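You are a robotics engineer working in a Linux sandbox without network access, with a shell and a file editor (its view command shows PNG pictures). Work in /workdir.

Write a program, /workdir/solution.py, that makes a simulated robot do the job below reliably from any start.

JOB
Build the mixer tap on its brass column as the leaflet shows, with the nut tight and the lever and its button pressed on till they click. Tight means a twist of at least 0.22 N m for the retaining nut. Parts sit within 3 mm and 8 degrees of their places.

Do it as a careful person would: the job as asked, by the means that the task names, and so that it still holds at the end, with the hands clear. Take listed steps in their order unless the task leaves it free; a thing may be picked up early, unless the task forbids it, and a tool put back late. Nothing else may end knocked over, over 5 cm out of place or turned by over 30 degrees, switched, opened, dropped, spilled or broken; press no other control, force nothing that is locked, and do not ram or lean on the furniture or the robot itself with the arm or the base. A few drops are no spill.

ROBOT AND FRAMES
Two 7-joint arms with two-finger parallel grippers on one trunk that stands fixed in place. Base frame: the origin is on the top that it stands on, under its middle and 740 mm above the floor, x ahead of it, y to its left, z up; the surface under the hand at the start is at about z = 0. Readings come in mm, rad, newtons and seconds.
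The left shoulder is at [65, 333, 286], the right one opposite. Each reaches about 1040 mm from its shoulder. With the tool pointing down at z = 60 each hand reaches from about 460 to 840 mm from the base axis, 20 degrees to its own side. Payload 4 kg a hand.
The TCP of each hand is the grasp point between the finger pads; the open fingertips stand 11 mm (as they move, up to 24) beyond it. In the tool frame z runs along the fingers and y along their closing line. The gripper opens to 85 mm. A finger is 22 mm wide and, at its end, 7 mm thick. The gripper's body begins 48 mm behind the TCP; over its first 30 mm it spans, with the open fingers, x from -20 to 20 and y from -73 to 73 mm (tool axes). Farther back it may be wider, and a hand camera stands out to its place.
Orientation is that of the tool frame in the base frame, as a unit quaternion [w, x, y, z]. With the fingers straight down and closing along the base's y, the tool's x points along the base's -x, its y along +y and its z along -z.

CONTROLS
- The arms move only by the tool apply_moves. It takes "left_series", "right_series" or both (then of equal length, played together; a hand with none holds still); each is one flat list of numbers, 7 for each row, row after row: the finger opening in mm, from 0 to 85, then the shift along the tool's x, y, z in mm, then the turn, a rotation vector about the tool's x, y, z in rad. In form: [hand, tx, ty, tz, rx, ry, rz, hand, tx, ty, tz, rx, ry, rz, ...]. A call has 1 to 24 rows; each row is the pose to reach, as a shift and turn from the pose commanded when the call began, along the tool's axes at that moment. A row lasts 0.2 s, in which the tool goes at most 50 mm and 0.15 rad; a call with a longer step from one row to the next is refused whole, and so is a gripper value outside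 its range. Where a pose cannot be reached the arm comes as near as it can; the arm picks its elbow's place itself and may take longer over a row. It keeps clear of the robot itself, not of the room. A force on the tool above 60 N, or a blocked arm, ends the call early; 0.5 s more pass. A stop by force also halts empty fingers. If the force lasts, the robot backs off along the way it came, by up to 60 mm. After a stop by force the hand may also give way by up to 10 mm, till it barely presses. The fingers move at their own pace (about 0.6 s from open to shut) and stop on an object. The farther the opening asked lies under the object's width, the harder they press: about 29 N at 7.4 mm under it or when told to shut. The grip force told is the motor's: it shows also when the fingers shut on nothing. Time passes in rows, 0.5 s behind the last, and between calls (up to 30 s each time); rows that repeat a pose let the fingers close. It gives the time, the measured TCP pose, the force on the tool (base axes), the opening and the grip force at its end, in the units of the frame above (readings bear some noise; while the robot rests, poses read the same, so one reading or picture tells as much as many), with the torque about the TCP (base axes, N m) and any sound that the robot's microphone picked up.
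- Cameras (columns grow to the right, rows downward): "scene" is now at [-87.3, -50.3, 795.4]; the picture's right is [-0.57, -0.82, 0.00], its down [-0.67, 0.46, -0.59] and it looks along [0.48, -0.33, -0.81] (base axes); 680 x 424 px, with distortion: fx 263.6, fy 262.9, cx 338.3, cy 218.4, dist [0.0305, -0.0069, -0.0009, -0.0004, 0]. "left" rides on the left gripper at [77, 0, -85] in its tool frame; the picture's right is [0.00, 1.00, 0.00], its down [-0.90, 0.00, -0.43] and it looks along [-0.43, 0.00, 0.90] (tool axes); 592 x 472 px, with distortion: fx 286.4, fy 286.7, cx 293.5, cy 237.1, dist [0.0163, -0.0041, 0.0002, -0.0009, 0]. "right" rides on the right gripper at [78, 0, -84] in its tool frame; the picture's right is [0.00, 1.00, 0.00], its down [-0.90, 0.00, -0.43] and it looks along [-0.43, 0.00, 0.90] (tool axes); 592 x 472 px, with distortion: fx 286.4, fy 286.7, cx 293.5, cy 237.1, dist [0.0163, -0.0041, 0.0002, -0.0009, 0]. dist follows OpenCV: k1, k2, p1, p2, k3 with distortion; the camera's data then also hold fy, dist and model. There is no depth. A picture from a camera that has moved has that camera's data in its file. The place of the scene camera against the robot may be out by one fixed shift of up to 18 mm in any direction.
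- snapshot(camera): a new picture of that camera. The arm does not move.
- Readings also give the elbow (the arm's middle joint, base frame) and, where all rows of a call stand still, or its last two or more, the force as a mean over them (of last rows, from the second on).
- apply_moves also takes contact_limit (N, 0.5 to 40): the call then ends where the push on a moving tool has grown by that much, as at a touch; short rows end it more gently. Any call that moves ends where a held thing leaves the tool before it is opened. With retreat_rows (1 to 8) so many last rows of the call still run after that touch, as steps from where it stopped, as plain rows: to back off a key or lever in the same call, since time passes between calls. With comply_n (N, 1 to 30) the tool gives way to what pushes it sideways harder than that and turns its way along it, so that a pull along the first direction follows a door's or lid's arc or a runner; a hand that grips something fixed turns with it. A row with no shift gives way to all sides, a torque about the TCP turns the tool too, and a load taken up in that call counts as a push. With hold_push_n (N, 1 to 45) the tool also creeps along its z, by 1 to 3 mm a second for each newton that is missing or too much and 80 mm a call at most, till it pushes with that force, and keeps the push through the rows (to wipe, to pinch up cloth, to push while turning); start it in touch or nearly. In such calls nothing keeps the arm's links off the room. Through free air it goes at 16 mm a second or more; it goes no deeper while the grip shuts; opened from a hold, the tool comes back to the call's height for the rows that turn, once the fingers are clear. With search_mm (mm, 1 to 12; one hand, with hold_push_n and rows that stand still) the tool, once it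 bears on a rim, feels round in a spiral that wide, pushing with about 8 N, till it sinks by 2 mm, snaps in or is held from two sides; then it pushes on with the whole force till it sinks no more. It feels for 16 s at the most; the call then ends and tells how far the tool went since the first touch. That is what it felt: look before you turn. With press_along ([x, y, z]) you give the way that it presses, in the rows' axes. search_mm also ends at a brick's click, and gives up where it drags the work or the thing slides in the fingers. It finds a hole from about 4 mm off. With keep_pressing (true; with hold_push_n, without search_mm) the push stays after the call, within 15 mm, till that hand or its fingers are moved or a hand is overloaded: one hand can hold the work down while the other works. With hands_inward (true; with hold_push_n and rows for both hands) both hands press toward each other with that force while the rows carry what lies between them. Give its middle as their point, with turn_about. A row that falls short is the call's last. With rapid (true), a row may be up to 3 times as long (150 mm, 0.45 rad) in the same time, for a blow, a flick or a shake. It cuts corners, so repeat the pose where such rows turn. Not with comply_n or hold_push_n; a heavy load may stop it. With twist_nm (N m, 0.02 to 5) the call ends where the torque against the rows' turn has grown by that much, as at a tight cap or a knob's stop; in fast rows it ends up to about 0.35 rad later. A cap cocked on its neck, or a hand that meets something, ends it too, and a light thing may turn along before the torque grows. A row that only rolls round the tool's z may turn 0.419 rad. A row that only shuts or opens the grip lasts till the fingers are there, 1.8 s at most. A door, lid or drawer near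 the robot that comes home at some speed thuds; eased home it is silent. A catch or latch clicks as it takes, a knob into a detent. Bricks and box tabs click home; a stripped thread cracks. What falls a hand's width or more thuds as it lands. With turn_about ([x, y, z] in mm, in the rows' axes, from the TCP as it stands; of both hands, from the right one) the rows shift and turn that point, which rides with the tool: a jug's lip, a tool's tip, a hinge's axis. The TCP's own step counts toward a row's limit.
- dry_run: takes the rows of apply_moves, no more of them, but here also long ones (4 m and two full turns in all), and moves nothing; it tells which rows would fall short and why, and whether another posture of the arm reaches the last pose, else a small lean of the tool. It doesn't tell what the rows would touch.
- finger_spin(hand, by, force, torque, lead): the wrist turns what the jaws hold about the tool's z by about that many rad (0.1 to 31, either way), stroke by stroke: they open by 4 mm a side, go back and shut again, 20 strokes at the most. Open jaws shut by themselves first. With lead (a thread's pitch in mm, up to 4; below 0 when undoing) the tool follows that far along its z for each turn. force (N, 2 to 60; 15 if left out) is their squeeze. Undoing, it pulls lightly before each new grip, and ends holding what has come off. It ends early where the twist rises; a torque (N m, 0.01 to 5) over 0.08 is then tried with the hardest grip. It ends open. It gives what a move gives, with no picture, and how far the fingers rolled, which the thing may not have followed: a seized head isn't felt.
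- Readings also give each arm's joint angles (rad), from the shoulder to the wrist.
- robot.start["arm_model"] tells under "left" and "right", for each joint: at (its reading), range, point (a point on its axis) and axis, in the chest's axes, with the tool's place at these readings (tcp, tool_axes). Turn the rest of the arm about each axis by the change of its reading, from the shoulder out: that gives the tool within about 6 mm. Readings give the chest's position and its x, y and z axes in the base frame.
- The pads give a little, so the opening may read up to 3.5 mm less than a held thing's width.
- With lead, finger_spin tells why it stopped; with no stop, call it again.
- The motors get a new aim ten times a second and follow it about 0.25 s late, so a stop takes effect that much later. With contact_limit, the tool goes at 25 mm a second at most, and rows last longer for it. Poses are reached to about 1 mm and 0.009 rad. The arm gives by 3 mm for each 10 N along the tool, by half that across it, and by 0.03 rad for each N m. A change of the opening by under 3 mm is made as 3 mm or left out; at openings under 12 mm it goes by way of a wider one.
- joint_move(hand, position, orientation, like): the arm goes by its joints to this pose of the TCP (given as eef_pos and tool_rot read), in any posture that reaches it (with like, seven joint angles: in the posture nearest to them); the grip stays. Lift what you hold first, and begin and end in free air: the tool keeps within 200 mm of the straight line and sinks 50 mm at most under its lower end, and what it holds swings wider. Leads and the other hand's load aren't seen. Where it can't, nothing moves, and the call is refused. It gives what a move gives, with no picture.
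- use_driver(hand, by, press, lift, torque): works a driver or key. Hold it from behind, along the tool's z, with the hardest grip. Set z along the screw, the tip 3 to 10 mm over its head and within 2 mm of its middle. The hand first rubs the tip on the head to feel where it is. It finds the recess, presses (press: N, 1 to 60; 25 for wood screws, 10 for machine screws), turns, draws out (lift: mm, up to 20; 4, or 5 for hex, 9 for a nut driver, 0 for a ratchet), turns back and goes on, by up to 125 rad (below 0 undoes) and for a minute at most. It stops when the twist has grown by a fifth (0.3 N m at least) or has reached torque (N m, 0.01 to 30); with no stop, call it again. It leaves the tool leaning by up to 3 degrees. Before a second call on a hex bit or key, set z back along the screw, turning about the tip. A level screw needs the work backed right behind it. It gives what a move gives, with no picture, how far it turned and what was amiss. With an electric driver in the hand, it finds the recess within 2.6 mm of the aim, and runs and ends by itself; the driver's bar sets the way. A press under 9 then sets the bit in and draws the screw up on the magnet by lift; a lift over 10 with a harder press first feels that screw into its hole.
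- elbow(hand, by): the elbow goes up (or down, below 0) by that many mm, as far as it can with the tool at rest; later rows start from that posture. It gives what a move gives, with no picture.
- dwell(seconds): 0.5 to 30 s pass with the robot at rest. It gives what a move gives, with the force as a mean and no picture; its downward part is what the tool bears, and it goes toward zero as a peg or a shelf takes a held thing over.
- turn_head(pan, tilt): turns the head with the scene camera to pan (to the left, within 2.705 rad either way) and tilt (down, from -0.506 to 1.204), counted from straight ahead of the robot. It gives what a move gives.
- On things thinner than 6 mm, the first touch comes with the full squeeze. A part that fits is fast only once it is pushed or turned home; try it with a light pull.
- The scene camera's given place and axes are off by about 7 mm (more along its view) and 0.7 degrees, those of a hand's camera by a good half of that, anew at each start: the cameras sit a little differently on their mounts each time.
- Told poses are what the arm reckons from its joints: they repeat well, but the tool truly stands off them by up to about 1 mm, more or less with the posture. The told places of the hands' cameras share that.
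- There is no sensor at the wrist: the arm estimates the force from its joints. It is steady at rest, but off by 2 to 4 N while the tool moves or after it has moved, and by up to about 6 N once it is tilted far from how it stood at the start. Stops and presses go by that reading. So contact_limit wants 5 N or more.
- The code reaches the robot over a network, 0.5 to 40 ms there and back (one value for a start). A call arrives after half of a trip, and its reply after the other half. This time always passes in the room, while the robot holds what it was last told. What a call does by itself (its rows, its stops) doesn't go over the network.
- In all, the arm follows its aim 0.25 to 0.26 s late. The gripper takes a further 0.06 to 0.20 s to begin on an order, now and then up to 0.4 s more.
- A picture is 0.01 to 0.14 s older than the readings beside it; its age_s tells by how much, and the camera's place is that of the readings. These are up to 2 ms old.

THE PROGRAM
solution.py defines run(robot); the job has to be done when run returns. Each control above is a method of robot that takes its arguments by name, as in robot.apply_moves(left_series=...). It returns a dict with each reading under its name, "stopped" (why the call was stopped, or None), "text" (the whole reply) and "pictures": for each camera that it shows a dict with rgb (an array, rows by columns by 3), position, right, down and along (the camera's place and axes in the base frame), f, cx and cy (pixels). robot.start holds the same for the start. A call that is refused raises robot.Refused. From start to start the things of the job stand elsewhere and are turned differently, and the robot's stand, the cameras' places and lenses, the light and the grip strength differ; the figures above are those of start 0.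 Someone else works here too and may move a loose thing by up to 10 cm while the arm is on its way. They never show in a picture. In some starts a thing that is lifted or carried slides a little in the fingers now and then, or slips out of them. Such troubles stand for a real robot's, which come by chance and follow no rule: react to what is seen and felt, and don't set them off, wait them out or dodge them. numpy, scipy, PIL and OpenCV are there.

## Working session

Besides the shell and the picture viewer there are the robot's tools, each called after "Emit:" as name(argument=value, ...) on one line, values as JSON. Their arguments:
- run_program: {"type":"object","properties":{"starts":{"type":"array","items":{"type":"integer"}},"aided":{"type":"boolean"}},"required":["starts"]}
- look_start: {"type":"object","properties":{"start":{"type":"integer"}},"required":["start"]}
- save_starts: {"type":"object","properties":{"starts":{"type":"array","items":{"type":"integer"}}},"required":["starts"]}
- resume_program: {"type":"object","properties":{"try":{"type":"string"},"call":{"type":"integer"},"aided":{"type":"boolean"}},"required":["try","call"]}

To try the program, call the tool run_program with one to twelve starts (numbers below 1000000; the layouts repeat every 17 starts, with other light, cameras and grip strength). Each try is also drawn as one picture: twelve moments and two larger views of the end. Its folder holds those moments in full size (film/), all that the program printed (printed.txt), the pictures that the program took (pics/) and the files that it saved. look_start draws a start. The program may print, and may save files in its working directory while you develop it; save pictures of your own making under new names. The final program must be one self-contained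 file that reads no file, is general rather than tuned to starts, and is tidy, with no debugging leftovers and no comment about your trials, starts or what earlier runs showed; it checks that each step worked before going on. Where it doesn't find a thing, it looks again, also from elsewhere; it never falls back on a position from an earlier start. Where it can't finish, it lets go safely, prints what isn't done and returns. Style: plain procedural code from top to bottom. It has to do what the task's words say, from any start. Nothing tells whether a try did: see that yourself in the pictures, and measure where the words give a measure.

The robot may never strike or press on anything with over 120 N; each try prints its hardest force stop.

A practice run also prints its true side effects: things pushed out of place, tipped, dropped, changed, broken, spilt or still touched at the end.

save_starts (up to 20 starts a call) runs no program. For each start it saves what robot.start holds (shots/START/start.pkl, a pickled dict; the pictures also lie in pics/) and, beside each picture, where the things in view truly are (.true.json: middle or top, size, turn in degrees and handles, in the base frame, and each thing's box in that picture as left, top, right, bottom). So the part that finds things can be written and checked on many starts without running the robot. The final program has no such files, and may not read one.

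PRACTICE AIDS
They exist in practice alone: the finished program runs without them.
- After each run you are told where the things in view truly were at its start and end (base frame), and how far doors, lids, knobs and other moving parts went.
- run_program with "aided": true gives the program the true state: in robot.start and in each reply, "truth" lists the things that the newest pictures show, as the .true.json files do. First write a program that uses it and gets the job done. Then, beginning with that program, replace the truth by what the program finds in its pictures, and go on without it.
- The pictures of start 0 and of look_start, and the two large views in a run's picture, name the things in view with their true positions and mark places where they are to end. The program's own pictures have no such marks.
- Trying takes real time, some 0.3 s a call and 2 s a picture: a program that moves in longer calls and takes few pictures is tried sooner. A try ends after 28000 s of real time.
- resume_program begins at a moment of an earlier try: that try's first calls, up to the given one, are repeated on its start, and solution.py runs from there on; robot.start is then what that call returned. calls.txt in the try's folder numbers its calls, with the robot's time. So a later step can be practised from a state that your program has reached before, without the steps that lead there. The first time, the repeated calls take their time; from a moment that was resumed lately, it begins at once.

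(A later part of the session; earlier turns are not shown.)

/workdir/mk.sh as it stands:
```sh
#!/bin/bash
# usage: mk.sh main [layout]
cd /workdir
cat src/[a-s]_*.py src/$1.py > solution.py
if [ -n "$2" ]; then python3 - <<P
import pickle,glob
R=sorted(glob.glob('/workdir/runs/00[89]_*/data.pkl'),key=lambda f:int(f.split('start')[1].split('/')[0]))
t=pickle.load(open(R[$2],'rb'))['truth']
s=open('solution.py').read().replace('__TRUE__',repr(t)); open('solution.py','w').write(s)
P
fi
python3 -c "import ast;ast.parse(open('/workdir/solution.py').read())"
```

```bash
cd /workdir && ./mk.sh z_dev && sed -n '/== spout/,$p' runs/029_start121/log.txt; echo; sed -n '/== spout/,$p' runs/029_start119/log.txt; ls runs/029_start119/ runs/029_start119/pics | head -80
```

```text
== spout call 163 t 373.1 q3 0.468
 inspect spout [243. 147.   7.] ['0.45 [244. 148.]']
 plan left True 15.3 tilt 0.22 [101.   0.  59.]
 hover [ 1.8  1.1 -3.1] 0.44
  T lying [0.3 3.4 0.9] tilt 12 13 yaw -0
Trying again, since a finger met something beside the spout.
 inspect spout [244. 148.  13.] ['0.47 [245. 148.]']
 plan left True 15.9 tilt 0.03 [57.  0. 43.]
 hover [-1.3 -0.9 -4.5] 0.55
  T lying [-0.5  2.2  1.4] tilt 11 13 yaw 0
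 shut 21.2
  T hold [0.2 0.9 1.7] tilt 12 13 yaw 0
  hub [ 0.2 -3. ] [ 1.1 -4.8] 0.55
  hub [0.1 0.1] [-0.6 -0.3] 0.6
  T hold [-0.9  0.1 -1.2] tilt 0 2 yaw 0
  hub [1. 3.] [-4.9  0.8] 0.39
  lag -2.0
 lowered True 40.5
  hub [ 0.2 -1.4] [1.  1.1] 0.45
  T hold [-1.3  0.3 -3.5] tilt 0 2 yaw 0
 lowered True 59.9
  SLID 215 apply_moves [-1.  -0.1  1.6] tilt 2 z [111.0, 195.0] w 21.2
  hub [-0.2  1.2] [-0.9 -1.6] 0.62
  T hold [-1.2  0.6 -1.1] tilt 0 2 yaw 0
  hub [0.5 2.1] [-2.4  0.5] 0.39
  lag -0.4
  hub [-0.8 -2.7] [4.3 1. ] 0.42
  lag 1.6
 lowered True 25.3
  hub [-0.4  0.2] [ 0.4 -1. ] 0.6
  T hold [-0.2 -0.3 -0.7] tilt 0 2 yaw -0
  hub [1.2 2.3] [-3.   0.8] 0.36
  lag -0.7
 lowered True 40.0
  hub [0.1 0.2] [-0.   0.2] 0.56
  T hold [-0.6  0.3 -1.1] tilt 0 2 yaw -0
  hub [1.9 3.5] [-6.3  1.7] 0.39
  lag -2.9
 lowered True 40.8
Trying again, since the spout does not go on.
 inspect spout [269.  16.   6.] ['0.55 [271.  17.]']
 plan right True 3.1 tilt 0.23 [59.  0. 43.]
 hover [ 0.5 -0.5 -2.2] 0.67
  T lying [0.4 0.1 3.3] tilt 13 13 yaw 0
 shut 21.2
  T hold [ 0.1 -0.3  3.5] tilt 13 13 yaw 1
  hub [ 0.5 -4.1] [ 0.3 -0.9] 0.46
  hub [0.  0.4] [-0.1 -0.1] 0.52

== spout call 119 t 288.9 q3 0.768
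 inspect spout [ 276. -176.   22.] []
 inspect spout [ 294. -372.   25.] []
 inspect spout [ 439. -216.   25.] []
 inspect spout [ 294. -213.   25.] []
 inspect spout [ 505. -190.   25.] []
untwist right [-1.1  0.5 -1.7  1.7  0.5  1.5 -0.6]
 inspect spout [ 273. -183.   23.] ['0.35 [ 270. -178.]']
 plan right True 21.5 tilt 0.58 [58.  8. 40.]
 hover [ 2.5  4.3 -2.7] 0.29
Trying again, since the spout is no longer where it was.
 inspect spout [ 270. -178.   21.] ['0.35 [ 273. -178.]']
 plan right True 20.0 tilt 0.95 [55.  4. 41.]
 hover [ 3.3  7.3 -1.3] 0.36
Trying again, since the spout is no longer where it was.
 inspect spout [ 273. -178.   23.] []
 inspect spout [ 278. -360.   25.] []
 inspect spout [ 510. -225.   25.] []
 inspect spout [ 259. -203.   24.] []
 inspect spout [ 506. -403.   25.] []
 inspect spout [ 434. -217.   25.] []
untwist right [-1.1  0.5 -1.6  1.7  0.5  1.5 -0.5]
runs/029_start119/:
log.txt
pics
printed.txt
solution.py

runs/029_start119/pics:
000_left.json
000_left.png
000_right.json
000_right.png
000_scene.json
000_scene.png
014_right.json
014_right.png
019_right.json
019_right.png
023_right.json
023_right.png
028_right.json
028_right.png
034_right.json
034_right.png
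038_right.json
038_right.png
044_right.json
044_right.png
054_right.json
054_right.png
057_right.json
057_right.png
061_right.json
061_right.png
066_right.json
066_right.png
070_right.json
070_right.png
073_right.json
073_right.png
078_right.json
078_right.png
086_right.json
086_right.png
089_right.json
089_right.png
093_right.json
093_right.png
115_right.json
115_right.png
118_right.json
118_right.png
122_right.json
122_right.png
126_right.json
126_right.png
145_right.json
145_right.png
149_right.json
149_right.png
152_right.json
152_right.png
155_right.json
155_right.png
159_right.json
159_right.png
162_right.json
162_right.png
167_right.json
167_right.png
170_right.json
170_right.png
173_right.json
173_right.png
178_right.json
178_right.png
182_right.json
182_right.png
185_right.json
185_right.png
188_right.json
```

Emit:
run_program(starts=[138,139,140,142,143,144], aided=true)

```text
start 138: the program ran to its end; ended at 735 s after 401 calls; force stops 0; side effects: none; picture: runs/030_start138/film.png
truly, at the start (base frame, mm): foot ring middle [175.0, -144.0, 6.0], turned 112.0 degrees; glide ring middle [150.0, 23.0, 4.0], turned -18.0 degrees; swivel spout middle [308.0, 196.0, 28.0], turned 128.0 degrees; mixer cartridge middle [263.0, -313.0, 35.0], turned -83.0 degrees; limiter ring middle [472.0, 109.0, 5.0], turned 159.0 degrees; cover dome middle [429.0, -305.0, 22.0], turned -177.0 degrees; retaining nut middle [342.0, -320.0, 15.0], turned 29.0 degrees; tap lever middle [451.0, -425.0, 17.0], turned -47.0 degrees; cover button middle [248.0, -480.0, 8.0], turned -28.0 degrees; leaflet middle [624.0, -113.0, 133.0], turned -90.0 degrees; spout rest middle [315.0, 172.0, 23.0], turned 3.0 degrees
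truly, at the end (base frame, mm): foot ring middle [385.0, -135.0, 26.0], turned 93.0 degrees; glide ring middle [385.0, -135.0, 36.0], turned -87.0 degrees; swivel spout middle [311.0, -135.0, 78.0], turned -90.0 degrees; glide ring middle [386.0, -134.0, 87.0], turned -92.0 degrees; mixer cartridge middle [383.0, -135.0, 117.0], turned -90.0 degrees; limiter ring middle [385.0, -135.0, 126.0], turned -152.0 degrees; cover dome middle [385.0, -135.0, 112.0], turned -155.0 degrees; retaining nut middle [385.0, -135.0, 106.0], turned -36.0 degrees; tap lever middle [348.0, -135.0, 153.0], turned -90.0 degrees; cover button middle [385.0, -135.0, 166.0], turned 40.0 degrees; filter cartridge middle [285.0, 435.0, 48.0], turned 25.0 degrees; filter cartridge middle [355.0, 505.0, 48.0], turned 50.0 degrees; spout rest middle [312.0, 176.0, 23.0], turned 3.0 degrees; filter cartridge middle [255.0, 525.0, 48.0], turned 0.0 degrees; leaflet middle [624.0, -113.0, 133.0], turned -90.0 degrees

start 139: the program ran to its end; ended at 787 s after 440 calls; force stops 0; side effects: none; picture: runs/030_start139/film.png
truly, at the start (base frame, mm): foot ring middle [265.0, -87.0, 6.0], turned 16.0 degrees; glide ring middle [157.0, -336.0, 4.0], turned -108.0 degrees; swivel spout middle [426.0, -245.0, 32.0], turned -160.0 degrees; glide ring middle [225.0, -769.0, 4.0], turned -4.0 degrees; mixer cartridge middle [320.0, -630.0, 35.0], turned -37.0 degrees; limiter ring middle [262.0, -179.0, 5.0], turned 146.0 degrees; cover dome middle [213.0, -473.0, 22.0], turned -154.0 degrees; retaining nut middle [110.0, -738.0, 15.0], turned -173.0 degrees; tap lever middle [426.0, -729.0, 17.0], turned 42.0 degrees; cover button middle [173.0, -548.0, 8.0], turned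 -16.0 degrees; spout rest middle [410.0, -219.0, 23.0], turned -15.0 degrees; filter cartridge middle [355.0, 155.0, 48.0], turned 50.0 degrees; filter cartridge middle [285.0, 85.0, 48.0], turned 25.0 degrees; filter cartridge middle [255.0, 175.0, 48.0], turned 0.0 degrees
truly, at the end (base frame, mm): foot ring middle [385.0, -485.0, 26.0], turned -98.0 degrees; glide ring middle [385.0, -485.0, 87.0], turned -130.0 degrees; swivel spout middle [311.0, -486.0, 78.0], turned -89.0 degrees; glide ring middle [385.0, -485.0, 36.0], turned 65.0 degrees; cover dome middle [384.0, -485.0, 112.0], turned 0.0 degrees; tap lever middle [349.0, -485.0, 153.0], turned -89.0 degrees; cover button middle [385.0, -485.0, 166.0], turned 28.0 degrees; filter housing middle [395.0, 347.0, 93.0], turned -90.0 degrees; filter housing middle [395.0, 442.0, 93.0], turned -90.0 degrees; stained cartridge middle [395.0, 347.0, 82.0], turned -10.0 degrees; stained cartridge middle [395.0, 442.0, 82.0], turned -10.0 degrees; filter base middle [395.0, 415.0, 85.0], turned -90.0 degrees; filter cartridge middle [355.0, 155.0, 48.0], turned 50.0 degrees; spout rest middle [410.0, -219.0, 23.0], turned -15.0 degrees; filter cartridge middle [255.0, 175.0, 48.0], turned 0.0 degrees; leaflet middle [624.0, -487.0, 133.0], turned -91.0 degrees

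start 140: the program ran to its end; ended at 697 s after 381 calls; force stops 0; side effects: none; picture: runs/030_start140/film.png
truly, at the start (base frame, mm): foot ring middle [225.0, -218.0, 6.0], turned 0.0 degrees; glide ring middle [203.0, 57.0, 4.0], turned 95.0 degrees; swivel spout middle [331.0, 266.0, 36.0], turned -109.0 degrees; glide ring middle [506.0, -309.0, 4.0], turned -163.0 degrees; mixer cartridge middle [205.0, -80.0, 35.0], turned 62.0 degrees; limiter ring middle [163.0, 129.0, 5.0], turned -20.0 degrees; cover dome middle [312.0, -168.0, 22.0], turned 91.0 degrees; retaining nut middle [269.0, -332.0, 15.0], turned 142.0 degrees; tap lever middle [447.0, -195.0, 17.0], turned 2.0 degrees; cover button middle [373.0, -264.0, 8.0], turned -27.0 degrees; spout rest middle [400.0, 225.0, 23.0], turned -4.0 degrees; leaflet middle [611.0, -11.0, 133.0], turned -87.0 degrees
truly, at the end (base frame, mm): foot ring middle [385.0, -35.0, 26.0], turned 45.0 degrees; glide ring middle [386.0, -35.0, 36.0], turned 138.0 degrees; swivel spout middle [311.0, -36.0, 78.0], turned -89.0 degrees; glide ring middle [385.0, -34.0, 87.0], turned 174.0 degrees; mixer cartridge middle [383.0, -35.0, 117.0], turned -90.0 degrees; limiter ring middle [385.0, -35.0, 126.0], turned -43.0 degrees; cover dome middle [385.0, -36.0, 112.0], turned 112.0 degrees; retaining nut middle [385.0, -35.0, 106.0], turned -123.0 degrees; tap lever middle [348.0, -34.0, 153.0], turned -91.0 degrees; cover button middle [385.0, -35.0, 166.0], turned -5.0 degrees; spout rest middle [400.0, 225.0, 23.0], turned -4.0 degrees; filter cartridge middle [285.0, 535.0, 48.0], turned 25.0 degrees; filter cartridge middle [355.0, 605.0, 48.0], turned 50.0 degrees; filter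 cartridge middle [255.0, 625.0, 48.0], turned 0.0 degrees

start 142: the program ran to its end; ended at 808 s after 434 calls; force stops 0; side effects: none; picture: runs/030_start142/film.png
truly, at the start (base frame, mm): foot ring middle [298.0, 232.0, 6.0], turned -6.0 degrees; glide ring middle [23.0, 167.0, 4.0], turned 68.0 degrees; swivel spout middle [218.0, 446.0, 29.0], turned 125.0 degrees; glide ring middle [439.0, -122.0, 4.0], turned 8.0 degrees; mixer cartridge middle [261.0, 150.0, 35.0], turned 81.0 degrees; cover dome middle [108.0, -34.0, 22.0], turned -107.0 degrees; retaining nut middle [341.0, -205.0, 15.0], turned 106.0 degrees; tap lever middle [168.0, -236.0, 17.0], turned -100.0 degrees; cover button middle [313.0, -60.0, 8.0], turned -159.0 degrees; leaflet middle [578.0, 173.0, 133.0], turned -87.0 degrees; spout rest middle [395.0, 338.0, 23.0], turned 0.0 degrees; filter cartridge middle [285.0, 635.0, 48.0], turned 25.0 degrees; filter cartridge middle [355.0, 705.0, 48.0], turned 50.0 degrees; filter cartridge middle [255.0, 725.0, 48.0], turned 0.0 degrees
truly, at the end (base frame, mm): foot ring middle [385.0, 65.0, 26.0], turned -29.0 degrees; glide ring middle [386.0, 65.0, 36.0], turned 68.0 degrees; swivel spout middle [311.0, 67.0, 78.0], turned -91.0 degrees; cover dome middle [386.0, 65.0, 112.0], turned -84.0 degrees; tap lever middle [348.0, 64.0, 153.0], turned -88.0 degrees; cover button middle [385.0, 66.0, 167.0], turned -136.0 degrees; spout rest middle [395.0, 338.0, 23.0], turned 0.0 degrees; leaflet middle [578.0, 173.0, 133.0], turned -87.0 degrees; filter cartridge middle [285.0, 635.0, 48.0], turned 25.0 degrees

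start 143: the program ran to its end; ended at 727 s after 381 calls; force stops 0; side effects: none; picture: runs/030_start143/film.png
truly, at the start (base frame, mm): foot ring middle [228.0, 183.0, 6.0], turned -109.0 degrees; glide ring middle [206.0, 65.0, 4.0], turned 84.0 degrees; swivel spout middle [240.0, 280.0, 28.0], turned 86.0 degrees; glide ring middle [229.0, -123.0, 4.0], turned -126.0 degrees; mixer cartridge middle [129.0, 56.0, 35.0], turned -99.0 degrees; limiter ring middle [237.0, 404.0, 5.0], turned -110.0 degrees; cover dome middle [355.0, -82.0, 22.0], turned -103.0 degrees; retaining nut middle [301.0, -366.0, 15.0], turned 119.0 degrees; tap lever middle [437.0, -124.0, 17.0], turned -171.0 degrees; cover button middle [60.0, -176.0, 8.0], turned -67.0 degrees; leaflet middle [559.0, 177.0, 133.0], turned -86.0 degrees; spout rest middle [395.0, 337.0, 23.0], turned 0.0 degrees
truly, at the end (base frame, mm): foot ring middle [385.0, 65.0, 26.0], turned -66.0 degrees; glide ring middle [385.0, 65.0, 36.0], turned 41.0 degrees; swivel spout middle [311.0, 65.0, 78.0], turned -90.0 degrees; cover dome middle [385.0, 64.0, 112.0], turned -80.0 degrees; tap lever middle [348.0, 65.0, 153.0], turned -90.0 degrees; cover button middle [385.0, 65.0, 166.0], turned -67.0 degrees; spout rest middle [395.0, 337.0, 23.0], turned 0.0 degrees; leaflet middle [559.0, 177.0, 133.0], turned -86.0 degrees; filter cartridge middle [285.0, 635.0, 48.0], turned 25.0 degrees

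start 144: the program ran to its end; ended at 927 s after 543 calls; force stops 0; side effects: none; picture: runs/030_start144/film.png
truly, at the start (base frame, mm): foot ring middle [233.0, -24.0, 6.0], turned 83.0 degrees; glide ring middle [222.0, -267.0, 4.0], turned 75.0 degrees; swivel spout middle [471.0, -146.0, 36.0], turned 104.0 degrees; glide ring middle [278.0, -747.0, 4.0], turned -131.0 degrees; mixer cartridge middle [406.0, -698.0, 35.0], turned 65.0 degrees; limiter ring middle [226.0, -105.0, 5.0], turned 65.0 degrees; cover dome middle [379.0, -618.0, 22.0], turned -73.0 degrees; retaining nut middle [262.0, -591.0, 15.0], turned -61.0 degrees; tap lever middle [223.0, -428.0, 17.0], turned -2.0 degrees; cover button middle [162.0, -711.0, 8.0], turned 74.0 degrees; leaflet middle [627.0, -433.0, 133.0], turned -92.0 degrees; spout rest middle [421.0, -138.0, 23.0], turned 14.0 degrees; filter cartridge middle [285.0, 135.0, 48.0], turned 25.0 degrees; filter cartridge middle [355.0, 205.0, 48.0], turned 50.0 degrees
truly, at the end (base frame, mm): foot ring middle [385.0, -435.0, 26.0], turned -27.0 degrees; glide ring middle [385.0, -435.0, 87.0], turned 12.0 degrees; swivel spout middle [312.0, -443.0, 78.0], turned -83.0 degrees; glide ring middle [386.0, -434.0, 36.0], turned -132.0 degrees; cover dome middle [384.0, -435.0, 112.0], turned -46.0 degrees; tap lever middle [348.0, -435.0, 153.0], turned -91.0 degrees; cover button middle [385.0, -435.0, 166.0], turned 142.0 degrees; filter housing middle [395.0, 397.0, 93.0], turned -90.0 degrees; stained cartridge middle [395.0, 397.0, 82.0], turned -10.0 degrees; filter housing middle [395.0, 492.0, 93.0], turned -90.0 degrees; stained cartridge middle [395.0, 492.0, 82.0], turned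 -10.0 degrees; filter cartridge middle [355.0, 205.0, 48.0], turned 50.0 degrees; filter cartridge middle [255.0, 225.0, 48.0], turned 0.0 degrees; filter base middle [395.0, 465.0, 85.0], turned -90.0 degrees; leaflet middle [627.0, -433.0, 133.0], turned -92.0 degrees; filter cartridge middle [285.0, 135.0, 48.0], turned 25.0 degrees
```

```bash
cd /workdir; for s in 138 139 140 142 143 144; do echo "--- $s"; grep -E "Trying|STOP|FAILED|DONE|CRASH|SLID|again|calls|spin|HEARD|Looking|\[\]" runs/030_start$s/log.txt; done; sed -n '/== spout/,/== glide/p' runs/030_start144/log.txt
```

```text
--- 138
Trying again, since that ring is not the foot ring.
Trying again, since a finger met something beside the spout.
 again 20.9
 again 21.0
 spin None 12.008 5 -1.9 
 spin the twist at the wrist rose to the torque asked for 6.72 5 -2.9 
 spin the twist at the wrist rose to the torque asked for 0.017 2 -3.4 
Trying again, since the fingers did not close on the limiter ring as they should.
  HEARD 373 snap
  HEARD 396 snap
DONE
calls 401 pics 69 q3 0.977 t 735.0 real 689 cpu 64 MB 273
--- 139
Trying again, since that ring is not the foot ring.
Trying again, since that ring is not the foot ring.
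  STOP 96 apply_moves stopped in row 5 (right hand): the held thing left the tool; the commanded pose is now the measured one
  HEARD 96 thud
  SLID 96 apply_moves [ 22.2 -35.9 105.6] tilt 0 z [0.0, 12.0] w 3.5
Trying again, since the right arm was stopped on its way: stopped in row 5 (right hand): the held thing left the tool; the commanded pose is now the measured one.
  SLID 218 apply_moves [-0.4 -0.9  3.2] tilt 0 z [163.0, 194.0] w 50.5
 again 4.3
 again 4.3
 spin None 12.008 5 -2.0 
 spin the twist at the wrist rose to the torque asked for 6.65 4 -3.7 
 spin the twist at the wrist rose to the torque asked for 0.279 2 -3.6 
 inspect dome [ 173. -317.   -0.] []
 inspect dome [ 226. -755.   -0.] []
  STOP 306 apply_moves stopped in row 6 (right hand): the held thing left the tool; the commanded pose is now the measured one
Trying again, since the right arm was stopped on its way: stopped in row 6 (right hand): the held thing left the tool; the commanded pose is now the measured one.
Trying again, since the fingers did not close on the lever as they should.
  SLID 342 apply_moves [0.1 1.7 0.8] tilt 2 z [168.0, 206.0] w 41.2
Trying again, since the lever does not go on.
  HEARD 405 snap
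  HEARD 435 snap
DONE
calls 440 pics 75 q3 1.829 t 787.4 real 755 cpu 58 MB 263
--- 140
  SLID 136 apply_moves [-0.7 -0.2  5.1] tilt 1 z [107.0, 120.0] w 56.8
 again 20.1
 again 20.3
 inspect glide ring [ 331. -158.   -0.] []
 spin None 12.008 5 -1.8 
 spin the twist at the wrist rose to the torque asked for 6.824 4 -3.1 
 spin the twist at the wrist rose to the torque asked for 0.262 2 -3.2 
  HEARD 349 snap
  HEARD 376 snap
DONE
calls 381 pics 64 q3 0.237 t 697.0 real 624 cpu 58 MB 261
--- 142
Trying again, since that ring is not the foot ring.
Trying again, since that ring is not the foot ring.
  STOP 275 apply_moves stopped in row 5 (right hand): the held thing left the tool; the commanded pose is now the measured one
Trying again, since the right arm was stopped on its way: stopped in row 5 (right hand): the held thing left the tool; the commanded pose is now the measured one.
 spin None 12.008 5 -3.5 
 spin the twist at the wrist rose to the torque asked for 7.156 5 -4.1 
 spin the twist at the wrist rose to the torque asked for 0.017 2 -4.2 
  STOP 321 apply_moves stopped in row 6 (left hand): the held thing left the tool; the commanded pose is now the measured one
Trying again, since the left arm was stopped on its way: stopped in row 6 (left hand): the held thing left the tool; the commanded pose is now the measured one.
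Trying again, since the fingers did not close on the limiter ring as they should.
  SLID 400 apply_moves [-1.4  0.8  1.8] tilt 1 z [165.0, 201.0] w 41.2
  HEARD 412 snap
  HEARD 428 snap
DONE
calls 434 pics 72 q3 0.326 t 808.4 real 733 cpu 64 MB 267
--- 143
Trying again, since that ring is not the foot ring.
 inspect glide ring [226. 184.  -0.] []
 spin None 12.008 5 -4.3 
 spin the twist at the wrist rose to the torque asked for 6.475 4 -6.7 
 spin the twist at the wrist rose to the torque asked for 0.017 2 -7.5 
  HEARD 351 snap
  HEARD 376 snap
DONE
calls 381 pics 63 q3 0.445 t 727.2 real 663 cpu 56 MB 257
--- 144
Trying again, since that ring is not the foot ring.
Trying again, since a finger met something beside the glide ring.
  SLID 151 apply_moves [-1.6  0.7 -0.7] tilt 1 z [109.0, 193.0] w 20.3
 inspect glide ring [ 278. -747.    0.] []
 inspect glide ring [233. -22.   0.] []
  SLID 206 apply_moves [-0.6 -2.1 -0.1] tilt 0 z [113.0, 183.0] w 8.7
 spin None 12.008 5 -3.1 
 spin the twist at the wrist rose to the torque asked for 6.894 5 -4.9 
 spin the twist at the wrist rose to the torque asked for 0.0 2 -5.3 
 inspect lever [ 225. -392.    0.] []
 inspect lever [ 444. -152.    0.] []
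 inspect lever [ 527. -630.    0.] []
 inspect lever [ 536. -443.   -0.] []
 inspect lever [ 537. -537.    0.] []
  SLID 354 apply_moves [22.7  2.2  8.4] tilt 51 z [103.0, 218.0] w 41.2
Trying again, since the lever does not go on.
  SLID 388 apply_moves [21.4  2.6  7. ] tilt 48 z [-25.0, 87.0] w 41.2
  SLID 389 apply_moves [9.9 3.  4.3] tilt 25 z [-29.0, 52.0] w 41.2
 inspect lever [241. -43.   0.] []
 inspect lever [ 225. -367.    0.] []
 inspect lever [ 324. -391.    0.] []
 inspect lever [ 245. -551.    0.] []
 inspect lever [ 231. -498.    0.] []
 inspect lever [ 170. -519.   -0.] []
Trying again, since the lever does not go on.
  HEARD 511 snap
  HEARD 538 snap
DONE
calls 543 pics 102 q3 0.785 t 926.8 real 865 cpu 72 MB 320
== spout call 131 t 190.8 q3 0.475
 inspect spout [ 394. -164.    8.] ['0.49 [ 394. -165.]']
 plan right True 8.6 tilt 0.21 [85.  2. 53.]
 hover [ 0.4 -1.1  5.1] 0.58
  T lying [ 2.3  0.2 -2.9] tilt 14 18 yaw -0
 shut 20.3
  T hold [ 2.5  0.8 -3.1] tilt 14 18 yaw -0
  hub [-0.6 -3.2] [2.5 1.4] 0.53
  hub [0. 0.] [0.1 0.4] 0.45
  SLID 151 apply_moves [-1.6  0.7 -0.7] tilt 1 z [109.0, 193.0] w 20.3
  T hold [-0.2  0.6 -1.5] tilt 0 2 yaw -0
  hub [-0.4  3.3] [-2.3 -0.9] 0.43
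  lag -0.2
  hub [ 0.3 -2.6] [ 2.2 -0.2] 0.38
  lag 0.7
 lowered True 0.1
== glide ring call 163 t 250.1 q3 0.721
```

View /workdir/runs/030_start144/film.png

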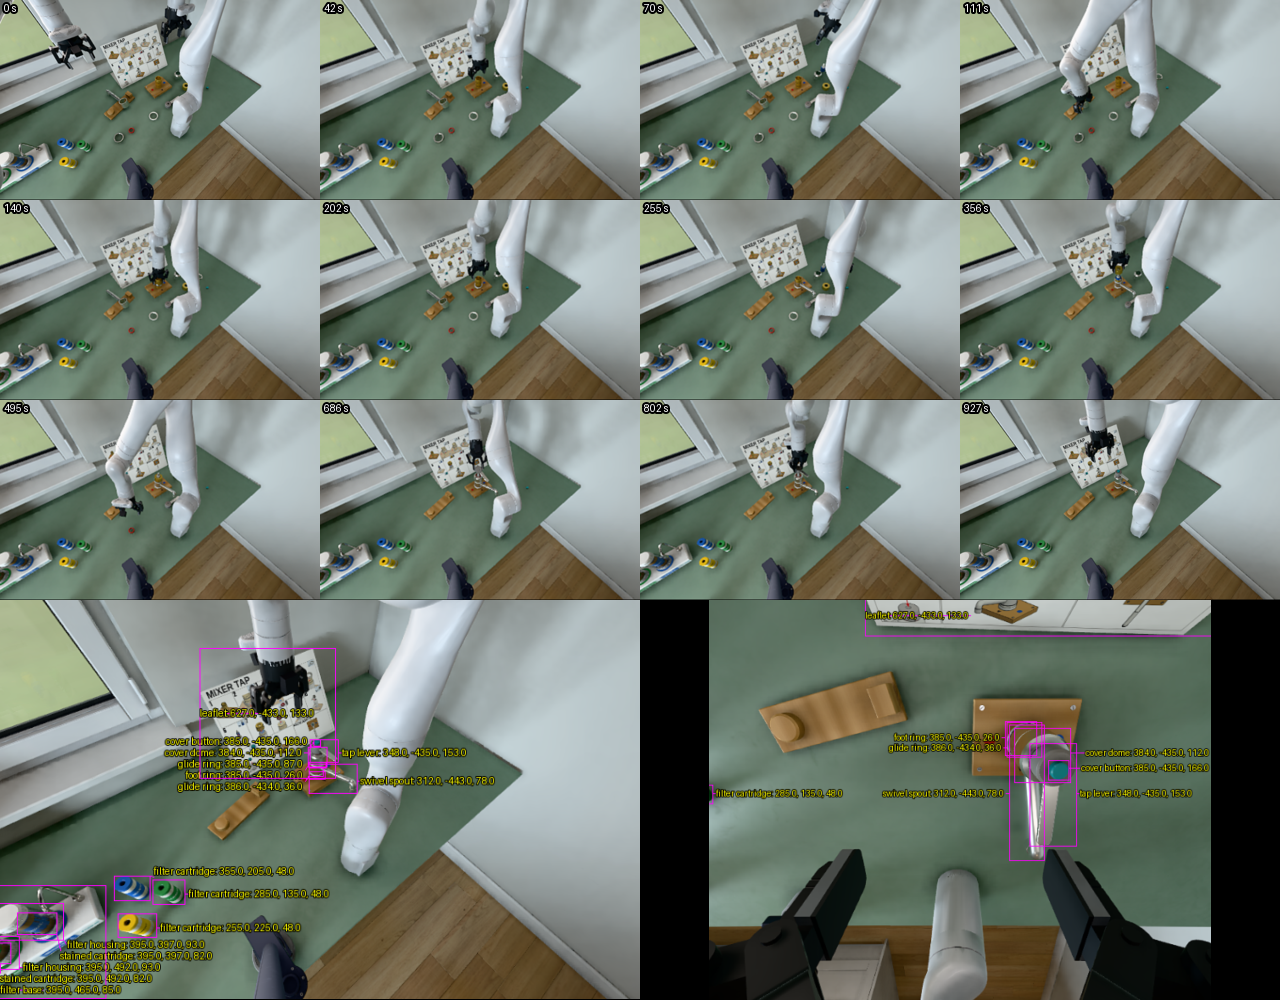

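```bash
cd /workdir && sed -n '/== spout/,/== glide/p' runs/030_start138/log.txt; sed -n '/== limiter/,/== dome/p' runs/030_start138/log.txt; echo -------139; sed -n '/== nut/,$p' runs/030_start139/log.txt; echo ------140;  sed -n '/== spout/,/== glide/p' runs/030_start140/log.txt; echo -----144; sed -n '/== glide/,/== spout/p' runs/030_start144/log.txt | head -30;  sed -n '/== lever/,$p' runs/030_start144/log.txt
```

```text
== spout call 162 t 240.4 q3 0.337
 inspect spout [242. 146.   7.] ['0.60 [243. 147.]']
 plan left True 15.5 tilt 0.22 [101.   0.  59.]
 hover [ 1.4  1.  -2.3] 0.52
  T lying [-1.   2.3  2.2] tilt 12 13 yaw -0
Trying again, since a finger met something beside the spout.
 inspect spout [243. 147.  12.] ['0.69 [244. 147.]']
 plan left True 16.0 tilt 0.02 [57.  0. 43.]
 hover [-0.8 -0.6 -1.6] 0.69
  T lying [-1.4  0.3  0.3] tilt 12 13 yaw -0
 shut 21.2
  T hold [-0.1 -0.   0.2] tilt 12 13 yaw 0
  hub [-0.1 -0.4] [-1.1 -0.1] 0.51
  hub [-0.2  0.2] [-0.  -0.1] 0.46
  T hold [-0.8 -0.1 -1. ] tilt 0 2 yaw -0
  hub [1.6 5.2] [-6.6  0.8] 0.46
  lag -1.7
  hub [-0.7 -2.7] [4.1 0.3] 0.38
  lag 1.5
 again 20.9
 again 21.0
 lowered True 20.7
== glide ring call 207 t 317.6 q3 0.866
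== limiter ring call 281 t 536.0 q3 0.723
 inspect limiter ring [471. 109.   0.] ['0.97 [471. 109.]']
 plan left True 2.1 tilt 0.0 [-0.  0. 25.]
 hover [ 0.4 -0.1  0. ] 0.93
  T lying [-0.8  0.2 -0. ] tilt 0 0 
 shut 0.0
Trying again, since the fingers did not close on the limiter ring as they should.
 inspect limiter ring [471. 109.  -0.] ['0.98 [526. 150.]']
 inspect limiter ring [526. 150.   0.] ['1.00 [526. 150.]']
 plan left True 2.3 tilt 0.0 [ 0.  0. 25.]
 hover [ 0.3 -0.1  0. ] 0.99
  T lying [-0.9 -0.7 -0. ] tilt 0 0 
 shut 33.1
  T hold [-0.1 -0.8 -0. ] tilt 0 0 
  T hold [-0.3 -0.6 -0. ] tilt 0 0 
 lowered True 0.2
== dome call 322 t 597.4 q3 0.67
-------139
== nut call 204 t 303.0 q3 0.267
 inspect nut [ 110. -738.    0.] ['0.79 [ 110. -738.]']
 plan right True 0.3 tilt 0.0 [-0.  0. 28.]
 hover [0.4 0.1 0. ] 0.97
  T lying [-0.1 -0.1  0. ] tilt 0 0 
 shut 50.8
  T hold [-0.1 -0.   0. ] tilt 0 0 
  SLID 218 apply_moves [-0.4 -0.9  3.2] tilt 0 z [163.0, 194.0] w 50.5
  T hold [0.  0.1 4.2] tilt 0 0 
 again 4.3
 again 4.3
 lowered True 4.3
 spin None 12.008 5 -2.0 
 spin the twist at the wrist rose to the torque asked for 6.65 4 -3.7 
 spin the twist at the wrist rose to the torque asked for 0.279 2 -3.6 
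== limiter ring call 239 t 459.4 q3 1.201
 inspect limiter ring [ 262. -179.    0.] ['0.96 [ 262. -179.]']
 plan right True 1.1 tilt 0.1 [ 0.  1. 26.]
 hover [0.1 0.2 0. ] 1.0
  T lying [-0.1 -0.3 -0. ] tilt 0 0 
 shut 33.1
  T hold [ 0.2 -0.1 -0. ] tilt 0 0 
  T hold [ 0.  -0.4  0.1] tilt 0 0 
 lowered True 0.4
== dome call 263 t 504.6 q3 0.641
 inspect dome [ 173. -317.   -0.] []
 inspect dome [ 226. -755.   -0.] []
 inspect dome [ 212. -473.   -0.] ['0.46 [ 213. -473.]']
 plan right True 12.1 tilt 0.8 [ 5.  8. 33.]
 hover [-0.6 -0.9  0. ] 0.9
  T lying [-0.5 -0.   0.1] tilt 0 0 
 shut 59.7
  T hold [0.4 0.1 0.1] tilt 0 0 
  T hold [0.1 0.4 0.1] tilt 0 0 
 lowered True 0.8
== lever call 294 t 561.6 q3 1.443
 inspect lever [ 401. -701.   -0.] ['0.54 [ 402. -702.]']
 plan right True 1.1 tilt 0.0 [-0. -0. 28.]
 hover [0.5 0.  0. ] 0.9
  T lying [ 0.7 -0.6 -0. ] tilt 0 0 yaw -0
 shut 41.5
  T hold [ 0.8 -0.6 -0. ] tilt 0 0 yaw -0
  STOP 306 apply_moves stopped in row 6 (right hand): the held thing left the tool; the commanded pose is now the measured one
Trying again, since the right arm was stopped on its way: stopped in row 6 (right hand): the held thing left the tool; the commanded pose is now the measured one.
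 inspect lever [ 402. -701.    0.] ['0.79 [ 372. -705.]']
 inspect lever [ 372. -705.    0.] ['0.43 [ 372. -705.]']
 plan right True 1.8 tilt 0.1 [ 1.  0. 29.]
 hover [ 0.2 -0.4  0. ] 0.78
  T lying [-0.3 -0.7 -0. ] tilt 0 0 yaw 0
 shut 0.0
Trying again, since the fingers did not close on the lever as they should.
 inspect lever [ 372. -705.   -0.] ['0.61 [ 432. -682.]']
 inspect lever [ 432. -682.    0.] ['0.66 [ 432. -682.]']
 plan right True 1.0 tilt 0.0 [ 0. -0. 28.]
 hover [0.  0.8 0. ] 0.84
  T lying [-0.3 -0.6 -0. ] tilt 0 0 yaw 0
 shut 41.5
  T hold [-0.3 -0.6 -0. ] tilt 0 0 yaw 1
  SLID 342 apply_moves [0.1 1.7 0.8] tilt 2 z [168.0, 206.0] w 41.2
  T hold [-0.4  0.2  3.4] tilt 0 2 yaw -3
 lowered True 11.7
  T hold [ 0.4 -0.6  2. ] tilt 0 1 yaw -3
 lowered True 12.4
  T hold [ 0.3 -0.5  2.8] tilt 0 1 yaw -3
 lowered True 12.6
  T hold [ 0.2 -0.4  2. ] tilt 1 1 yaw -3
 lowered True 12.2
  T hold [-0.5 -0.3  2.4] tilt 0 2 yaw -3
 lowered True 13.4
Trying again, since the lever does not go on.
 inspect lever [330. -95.   0.] ['0.65 [330. -95.]']
 plan right True 0.3 tilt 0.0 [ 0. -0. 28.]
 hover [-0.   0.5 -0. ] 0.84
  T lying [-0.  -0.7 -0. ] tilt 0 0 yaw 0
 shut 42.0
  T hold [ 0.3  0.5 -0. ] tilt 0 0 yaw -0
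  T hold [0.4 0.2 0.1] tilt 0 1 yaw 0
 lowered True -0.0
 touch -0.3 0
  HEARD 405 snap
 pressed -1.5 1
== button call 406 t 720.1 q3 1.543
untwist right [ 1.3  0.5  1.8  1.8  2.7 -1.5 -2.5]
 inspect button [ 173. -549.   -0.] ['0.93 [ 174. -548.]']
 plan right True 0.9 tilt 0.1 [ 0. -1. 30.]
 hover [-0.3 -0.1 -0. ] 1.0
  T lying [ 0.5 -0.2  0. ] tilt 0 0 
 shut 17.7
  T hold [-0.2 -0.2  0. ] tilt 0 0 
  T hold [ 0.5  0.2 -0.2] tilt 0 0 
 lowered True 0.0
 touch -0.4 1
  HEARD 435 snap
 pressed -1.8 2
DONE
calls 440 pics 75 q3 1.829 t 787.4 real 755 cpu 58 MB 263
------140
== spout call 164 t 248.6 q3 0.67
 inspect spout [406. 231.   7.] ['0.57 [405. 240.]']
 plan left True 3.3 tilt 0.02 [57.  0. 43.]
 hover [-1.2  1.   3.5] 0.62
  T lying [-3.6  1.2 -5.8] tilt 13 18 yaw 1
 shut 21.2
  T hold [-3.4  1.4 -5.5] tilt 13 18 yaw 1
  hub [-2.  -0.8] [ 3.3 -0.9] 0.49
  hub [ 0.1 -0.3] [-0.9  0.6] 0.42
  T hold [-1.4  0.2 -2.2] tilt 0 3 yaw -0
  hub [1.2 5.1] [-6.   0.2] 0.5
  lag -1.2
  hub [-0.7 -2.2] [ 3.8 -0.3] 0.33
  lag 1.8
 again 20.1
 again 20.3
 lowered True 20.6
== glide ring call 198 t 301.7 q3 0.848
-----144
== glide ring call 97 t 142.7 q3 0.517
 inspect glide ring [ 278. -747.    0.] ['0.98 [ 278. -747.]']
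 plan right True 1.1 tilt 0.0 [ 0.  0. 21.]
 hover [0. 0. 0.] 1.0
 footness 8.83 0.038 0.085
  T lying [0.4 0.  0. ] tilt 0 0 
Trying again, since a finger met something beside the glide ring.
 inspect glide ring [ 278. -747.    0.] ['0.95 [ 339. -730.]']
 inspect glide ring [ 339. -730.    0.] ['0.97 [ 339. -730.]']
 plan right True 0.2 tilt 0.0 [-0.  0. 21.]
 hover [0.4 0.2 0. ] 0.95
 footness 7.92 0.015 0.09
  T lying [ 0.7 -0.1 -0. ] tilt 0 0 
 shut 56.8
  T hold [ 0.8  0.  -0. ] tilt 0 0 
  T hold [ 0.6  0.2 -0.4] tilt 0 0 
 lowered False 0.4
== spout call 131 t 190.8 q3 0.475
== glide ring call 163 t 250.1 q3 0.721
 inspect glide ring [ 278. -747.    0.] []
 inspect glide ring [233. -22.   0.] []
 inspect glide ring [ 222. -265.    0.] ['0.95 [ 222. -266.]']
 plan right True 3.2 tilt 0.3 [ 1.  1. 23.]
 hover [0.3 0.8 0. ] 0.92
 footness 6.48 0.155 0.034
  T lying [ 0.6  1.2 -0.1] tilt 0 0 
 shut 56.8
  T hold [ 0.5  1.4 -0.1] tilt 0 0 
  T hold [ 1.6 -0.1  0.5] tilt 0 1 
 lowered True 0.5
== lever call 292 t 562.8 q3 0.606
 inspect lever [ 225. -392.    0.] []
 inspect lever [ 444. -152.    0.] []
 inspect lever [ 527. -630.    0.] []
 inspect lever [ 536. -443.   -0.] []
 inspect lever [ 537. -537.    0.] []
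untwist right [ 1.8 -0.2  1.7  1.8  0.2  1.4 -0.2]
untwist right [-1.1  0.5 -1.6  1.7  0.5  1.5 -0.6]
 inspect lever [ 224. -391.    0.] ['0.60 [ 226. -390.]']
 plan right True 19.4 tilt 0.7 [-8.  5. 30.]
 hover [-0.7  0.4 -0. ] 0.75
  T lying [1.5 1.8 0. ] tilt 0 0 yaw -1
 shut 41.6
  T hold [1.7 1.6 0. ] tilt 0 0 yaw -1
  SLID 354 apply_moves [22.7  2.2  8.4] tilt 51 z [103.0, 218.0] w 41.2
  T hold [-9.1 11.7 64.7] tilt 0 51 yaw 6
 lowered True 24.3
  T hold [-8.9 11.5 64.8] tilt 0 51 yaw 6
 lowered True 24.4
  T hold [-8.5 12.4 64.8] tilt 0 51 yaw 6
 lowered True 24.4
  T hold [-8.8 11.6 64.9] tilt 0 51 yaw 6
 lowered True 24.5
  T hold [-8.5 11.7 64.7] tilt 0 52 yaw 6
 lowered True 24.4
Trying again, since the lever does not go on.
  SLID 388 apply_moves [21.4  2.6  7. ] tilt 48 z [-25.0, 87.0] w 41.2
  SLID 389 apply_moves [9.9 3.  4.3] tilt 25 z [-29.0, 52.0] w 41.2
 inspect lever [241. -43.   0.] []
 inspect lever [ 225. -367.    0.] []
 inspect lever [ 324. -391.    0.] []
 inspect lever [ 245. -551.    0.] []
 inspect lever [ 231. -498.    0.] []
 inspect lever [ 170. -519.   -0.] []
untwist right [-1.1  0.5 -1.7  1.7  0.5  1.5 -0.6]
 inspect lever [248. -34.   0.] ['0.87 [248. -34.]']
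 plan right True 0.2 tilt 0.0 [ 0. -0. 28.]
 hover [-0.1  0.4  0. ] 0.8
  T lying [ 0.2  1.  -0. ] tilt 0 0 yaw -0
 shut 42.0
  T hold [-0.6  0.9 -0. ] tilt 0 0 yaw 1
  T hold [ 0.9 -0.2  0.2] tilt 0 0 yaw 1
 lowered True 11.7
  T hold [ 0.8 -0.6  0.7] tilt 0 0 yaw 0
 lowered True 12.7
  T hold [1.  0.1 0.7] tilt 0 0 yaw 1
 lowered True 13.0
  T hold [0.3 0.3 0.5] tilt 0 0 yaw 0
 lowered True 13.1
  T hold [0.6 0.  0.3] tilt 0 0 yaw 1
 lowered True 12.1
Trying again, since the lever does not go on.
 inspect lever [ 240. -615.    0.] ['0.77 [ 240. -615.]']
 plan right True 0.1 tilt 0.0 [ 0. -0. 28.]
 hover [0.3 0.2 0. ] 0.83
  T lying [ 0.2 -0.5  0. ] tilt 0 0 yaw -0
 shut 42.0
  T hold [ 0.9 -0.5  0. ] tilt 0 0 yaw 1
  T hold [1.2 0.3 1. ] tilt 0 0 yaw 1
 lowered True 0.2
 touch -0.1 0
  HEARD 511 snap
 pressed -1.3 1
== button call 512 t 882.2 q3 1.892
 inspect button [ 162. -711.   -0.] ['1.00 [ 162. -712.]']
 plan right True 0.0 tilt 0.0 [-0.  0. 29.]
 hover [ 0.3 -0.1 -0. ] 0.94
  T lying [-0.1 -0.6 -0. ] tilt 0 0 
 shut 18.1
  T hold [ 0.1 -0.4 -1. ] tilt 0 2 
  T hold [ 0.6  0.  -0.6] tilt 0 2 
 lowered True -0.2
 touch -0.1 1
  HEARD 538 snap
 pressed -1.4 2
DONE
calls 543 pics 102 q3 0.785 t 926.8 real 865 cpu 72 MB 320
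```

```bash
cd /workdir && sed -n '/== nut/,/== dome/p' runs/030_start142/log.txt; sed -n '/== nut/,/== lim/p' runs/030_start143/log.txt; cat t_tr.py show.py
```

```text
== nut call 261 t 419.2 q3 0.531
 inspect nut [ 342. -203.    0.] ['0.85 [ 341. -205.]']
 plan right True 0.8 tilt 0.0 [-0. -0. 28.]
 hover [-0.3  0.3  0. ] 0.98
  T lying [-0.1  0.6  0.1] tilt 0 0 
 shut 50.8
  T hold [ 0.4 -0.2 -0.9] tilt 0 0 
  STOP 275 apply_moves stopped in row 5 (right hand): the held thing left the tool; the commanded pose is now the measured one
Trying again, since the right arm was stopped on its way: stopped in row 5 (right hand): the held thing left the tool; the commanded pose is now the measured one.
 inspect nut [ 341. -204.    0.] ['0.68 [ 340. -204.]']
 plan right True 2.9 tilt 0.0 [-0. -0. 28.]
 hover [0.7 0.2 0. ] 0.92
  T lying [-0.3 -0.3  0. ] tilt 0 0 
 shut 51.6
  T hold [-0.3 -0.4  0. ] tilt 0 0 
  T hold [-0.5 -0.1  0.2] tilt 0 1 
 lowered True 0.7
 spin None 12.008 5 -3.5 
 spin the twist at the wrist rose to the torque asked for 7.156 5 -4.1 
 spin the twist at the wrist rose to the torque asked for 0.017 2 -4.2 
== limiter ring call 307 t 598.7 q3 0.543
 inspect limiter ring [133. 416.   0.] ['0.96 [134. 415.]']
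 plan left True 5.5 tilt 0.5 [ 4.  4. 27.]
 hover [-0.1  0.2  0. ] 1.0
  T lying [0.4 0.6 0. ] tilt 0 0 
 shut 33.2
  T hold [0.7 0.4 0. ] tilt 0 0 
  STOP 321 apply_moves stopped in row 6 (left hand): the held thing left the tool; the commanded pose is now the measured one
Trying again, since the left arm was stopped on its way: stopped in row 6 (left hand): the held thing left the tool; the commanded pose is now the measured one.
 inspect limiter ring [157. 437.   0.] ['0.91 [151. 418.]']
 plan left True 4.3 tilt 0.5 [ 4.  4. 27.]
 hover [ 0.4  0.2 -0. ] 1.0
  T lying [-0.4  0.2 -0.1] tilt 0 0 
 shut 0.0
Trying again, since the fingers did not close on the limiter ring as they should.
 inspect limiter ring [151. 418.   0.] ['0.88 [203. 403.]']
 inspect limiter ring [203. 403.   0.] ['0.88 [203. 403.]']
 plan left True 3.3 tilt 0.4 [ 3.  2. 27.]
 hover [0.1 0.1 0. ] 1.0
  T lying [ 0.1  0.1 -0. ] tilt 0 0 
 shut 33.6
  T hold [ 0.3 -0.2 -0. ] tilt 0 0 
  T hold [ 0.6 -0.3  1.1] tilt 0 2 
 lowered True 0.9
== dome call 363 t 685.1 q3 0.981
== nut call 244 t 395.1 q3 0.756
 inspect nut [ 301. -366.    0.] ['0.75 [ 301. -366.]']
 plan right True 4.2 tilt 0.1 [ 1.  0. 29.]
 hover [0.1 0.3 0. ] 0.88
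  T lying [ 0.2 -0.2  0. ] tilt 0 0 
 shut 51.3
  T hold [0.1 0.5 0. ] tilt 0 0 
  T hold [-0.3 -0.2 -0.1] tilt 0 0 
 lowered True 0.7
 spin None 12.008 5 -4.3 
 spin the twist at the wrist rose to the torque asked for 6.475 4 -6.7 
 spin the twist at the wrist rose to the torque asked for 0.017 2 -7.5 
== limiter ring call 280 t 552.0 q3 0.77
exec(open('dev.py').read())
REN={v:k for k,v in NAMES.items()}
d=pickle.load(open(glob.glob(f'runs/{sys.argv[1]}*/data.pkl')[0],'rb'))
for e in d['trace']:
    if not int(sys.argv[2])<=e['call']<=int(sys.argv[3]) or e['name']=='snapshot': continue
    if e['held'] and e['truth']:
        hand,name=e['held']; tool,w,f,tq,g=e[hand]
        ts=[t for t in e['truth'] if t['name']==REN[name]]; t=min(ts,key=lambda t:np.linalg.norm(t['centre']-tool[0]))
        print(e['call'],e['t'],np.round(tool[0]),w,g,f,tq,np.round(tool[1].T@(t['centre']-tool[0]),1),t['tilt'],t['yaw'],t['foot_top_z'])
exec(open('dev.py').read())
# usage: show.py run cols size [substring ...]
d=load(glob.glob(f'runs/{sys.argv[1]}*/data.pkl')[0]); ims=[]
for i,v in enumerate(d['log']):
    if len(sys.argv)>4 and not any((s.isdigit() and int(s)==i) or (not s.isdigit() and s in v['tag']) for s in sys.argv[4:]): continue
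    im=bgr(v); cv2.putText(im,f"{i} {v['tag']}",(5,22),0,0.8,(0,255,255),2); ims.append(im)
mont(ims,'v/a.png',int(sys.argv[2]),int(sys.argv[3]))
```

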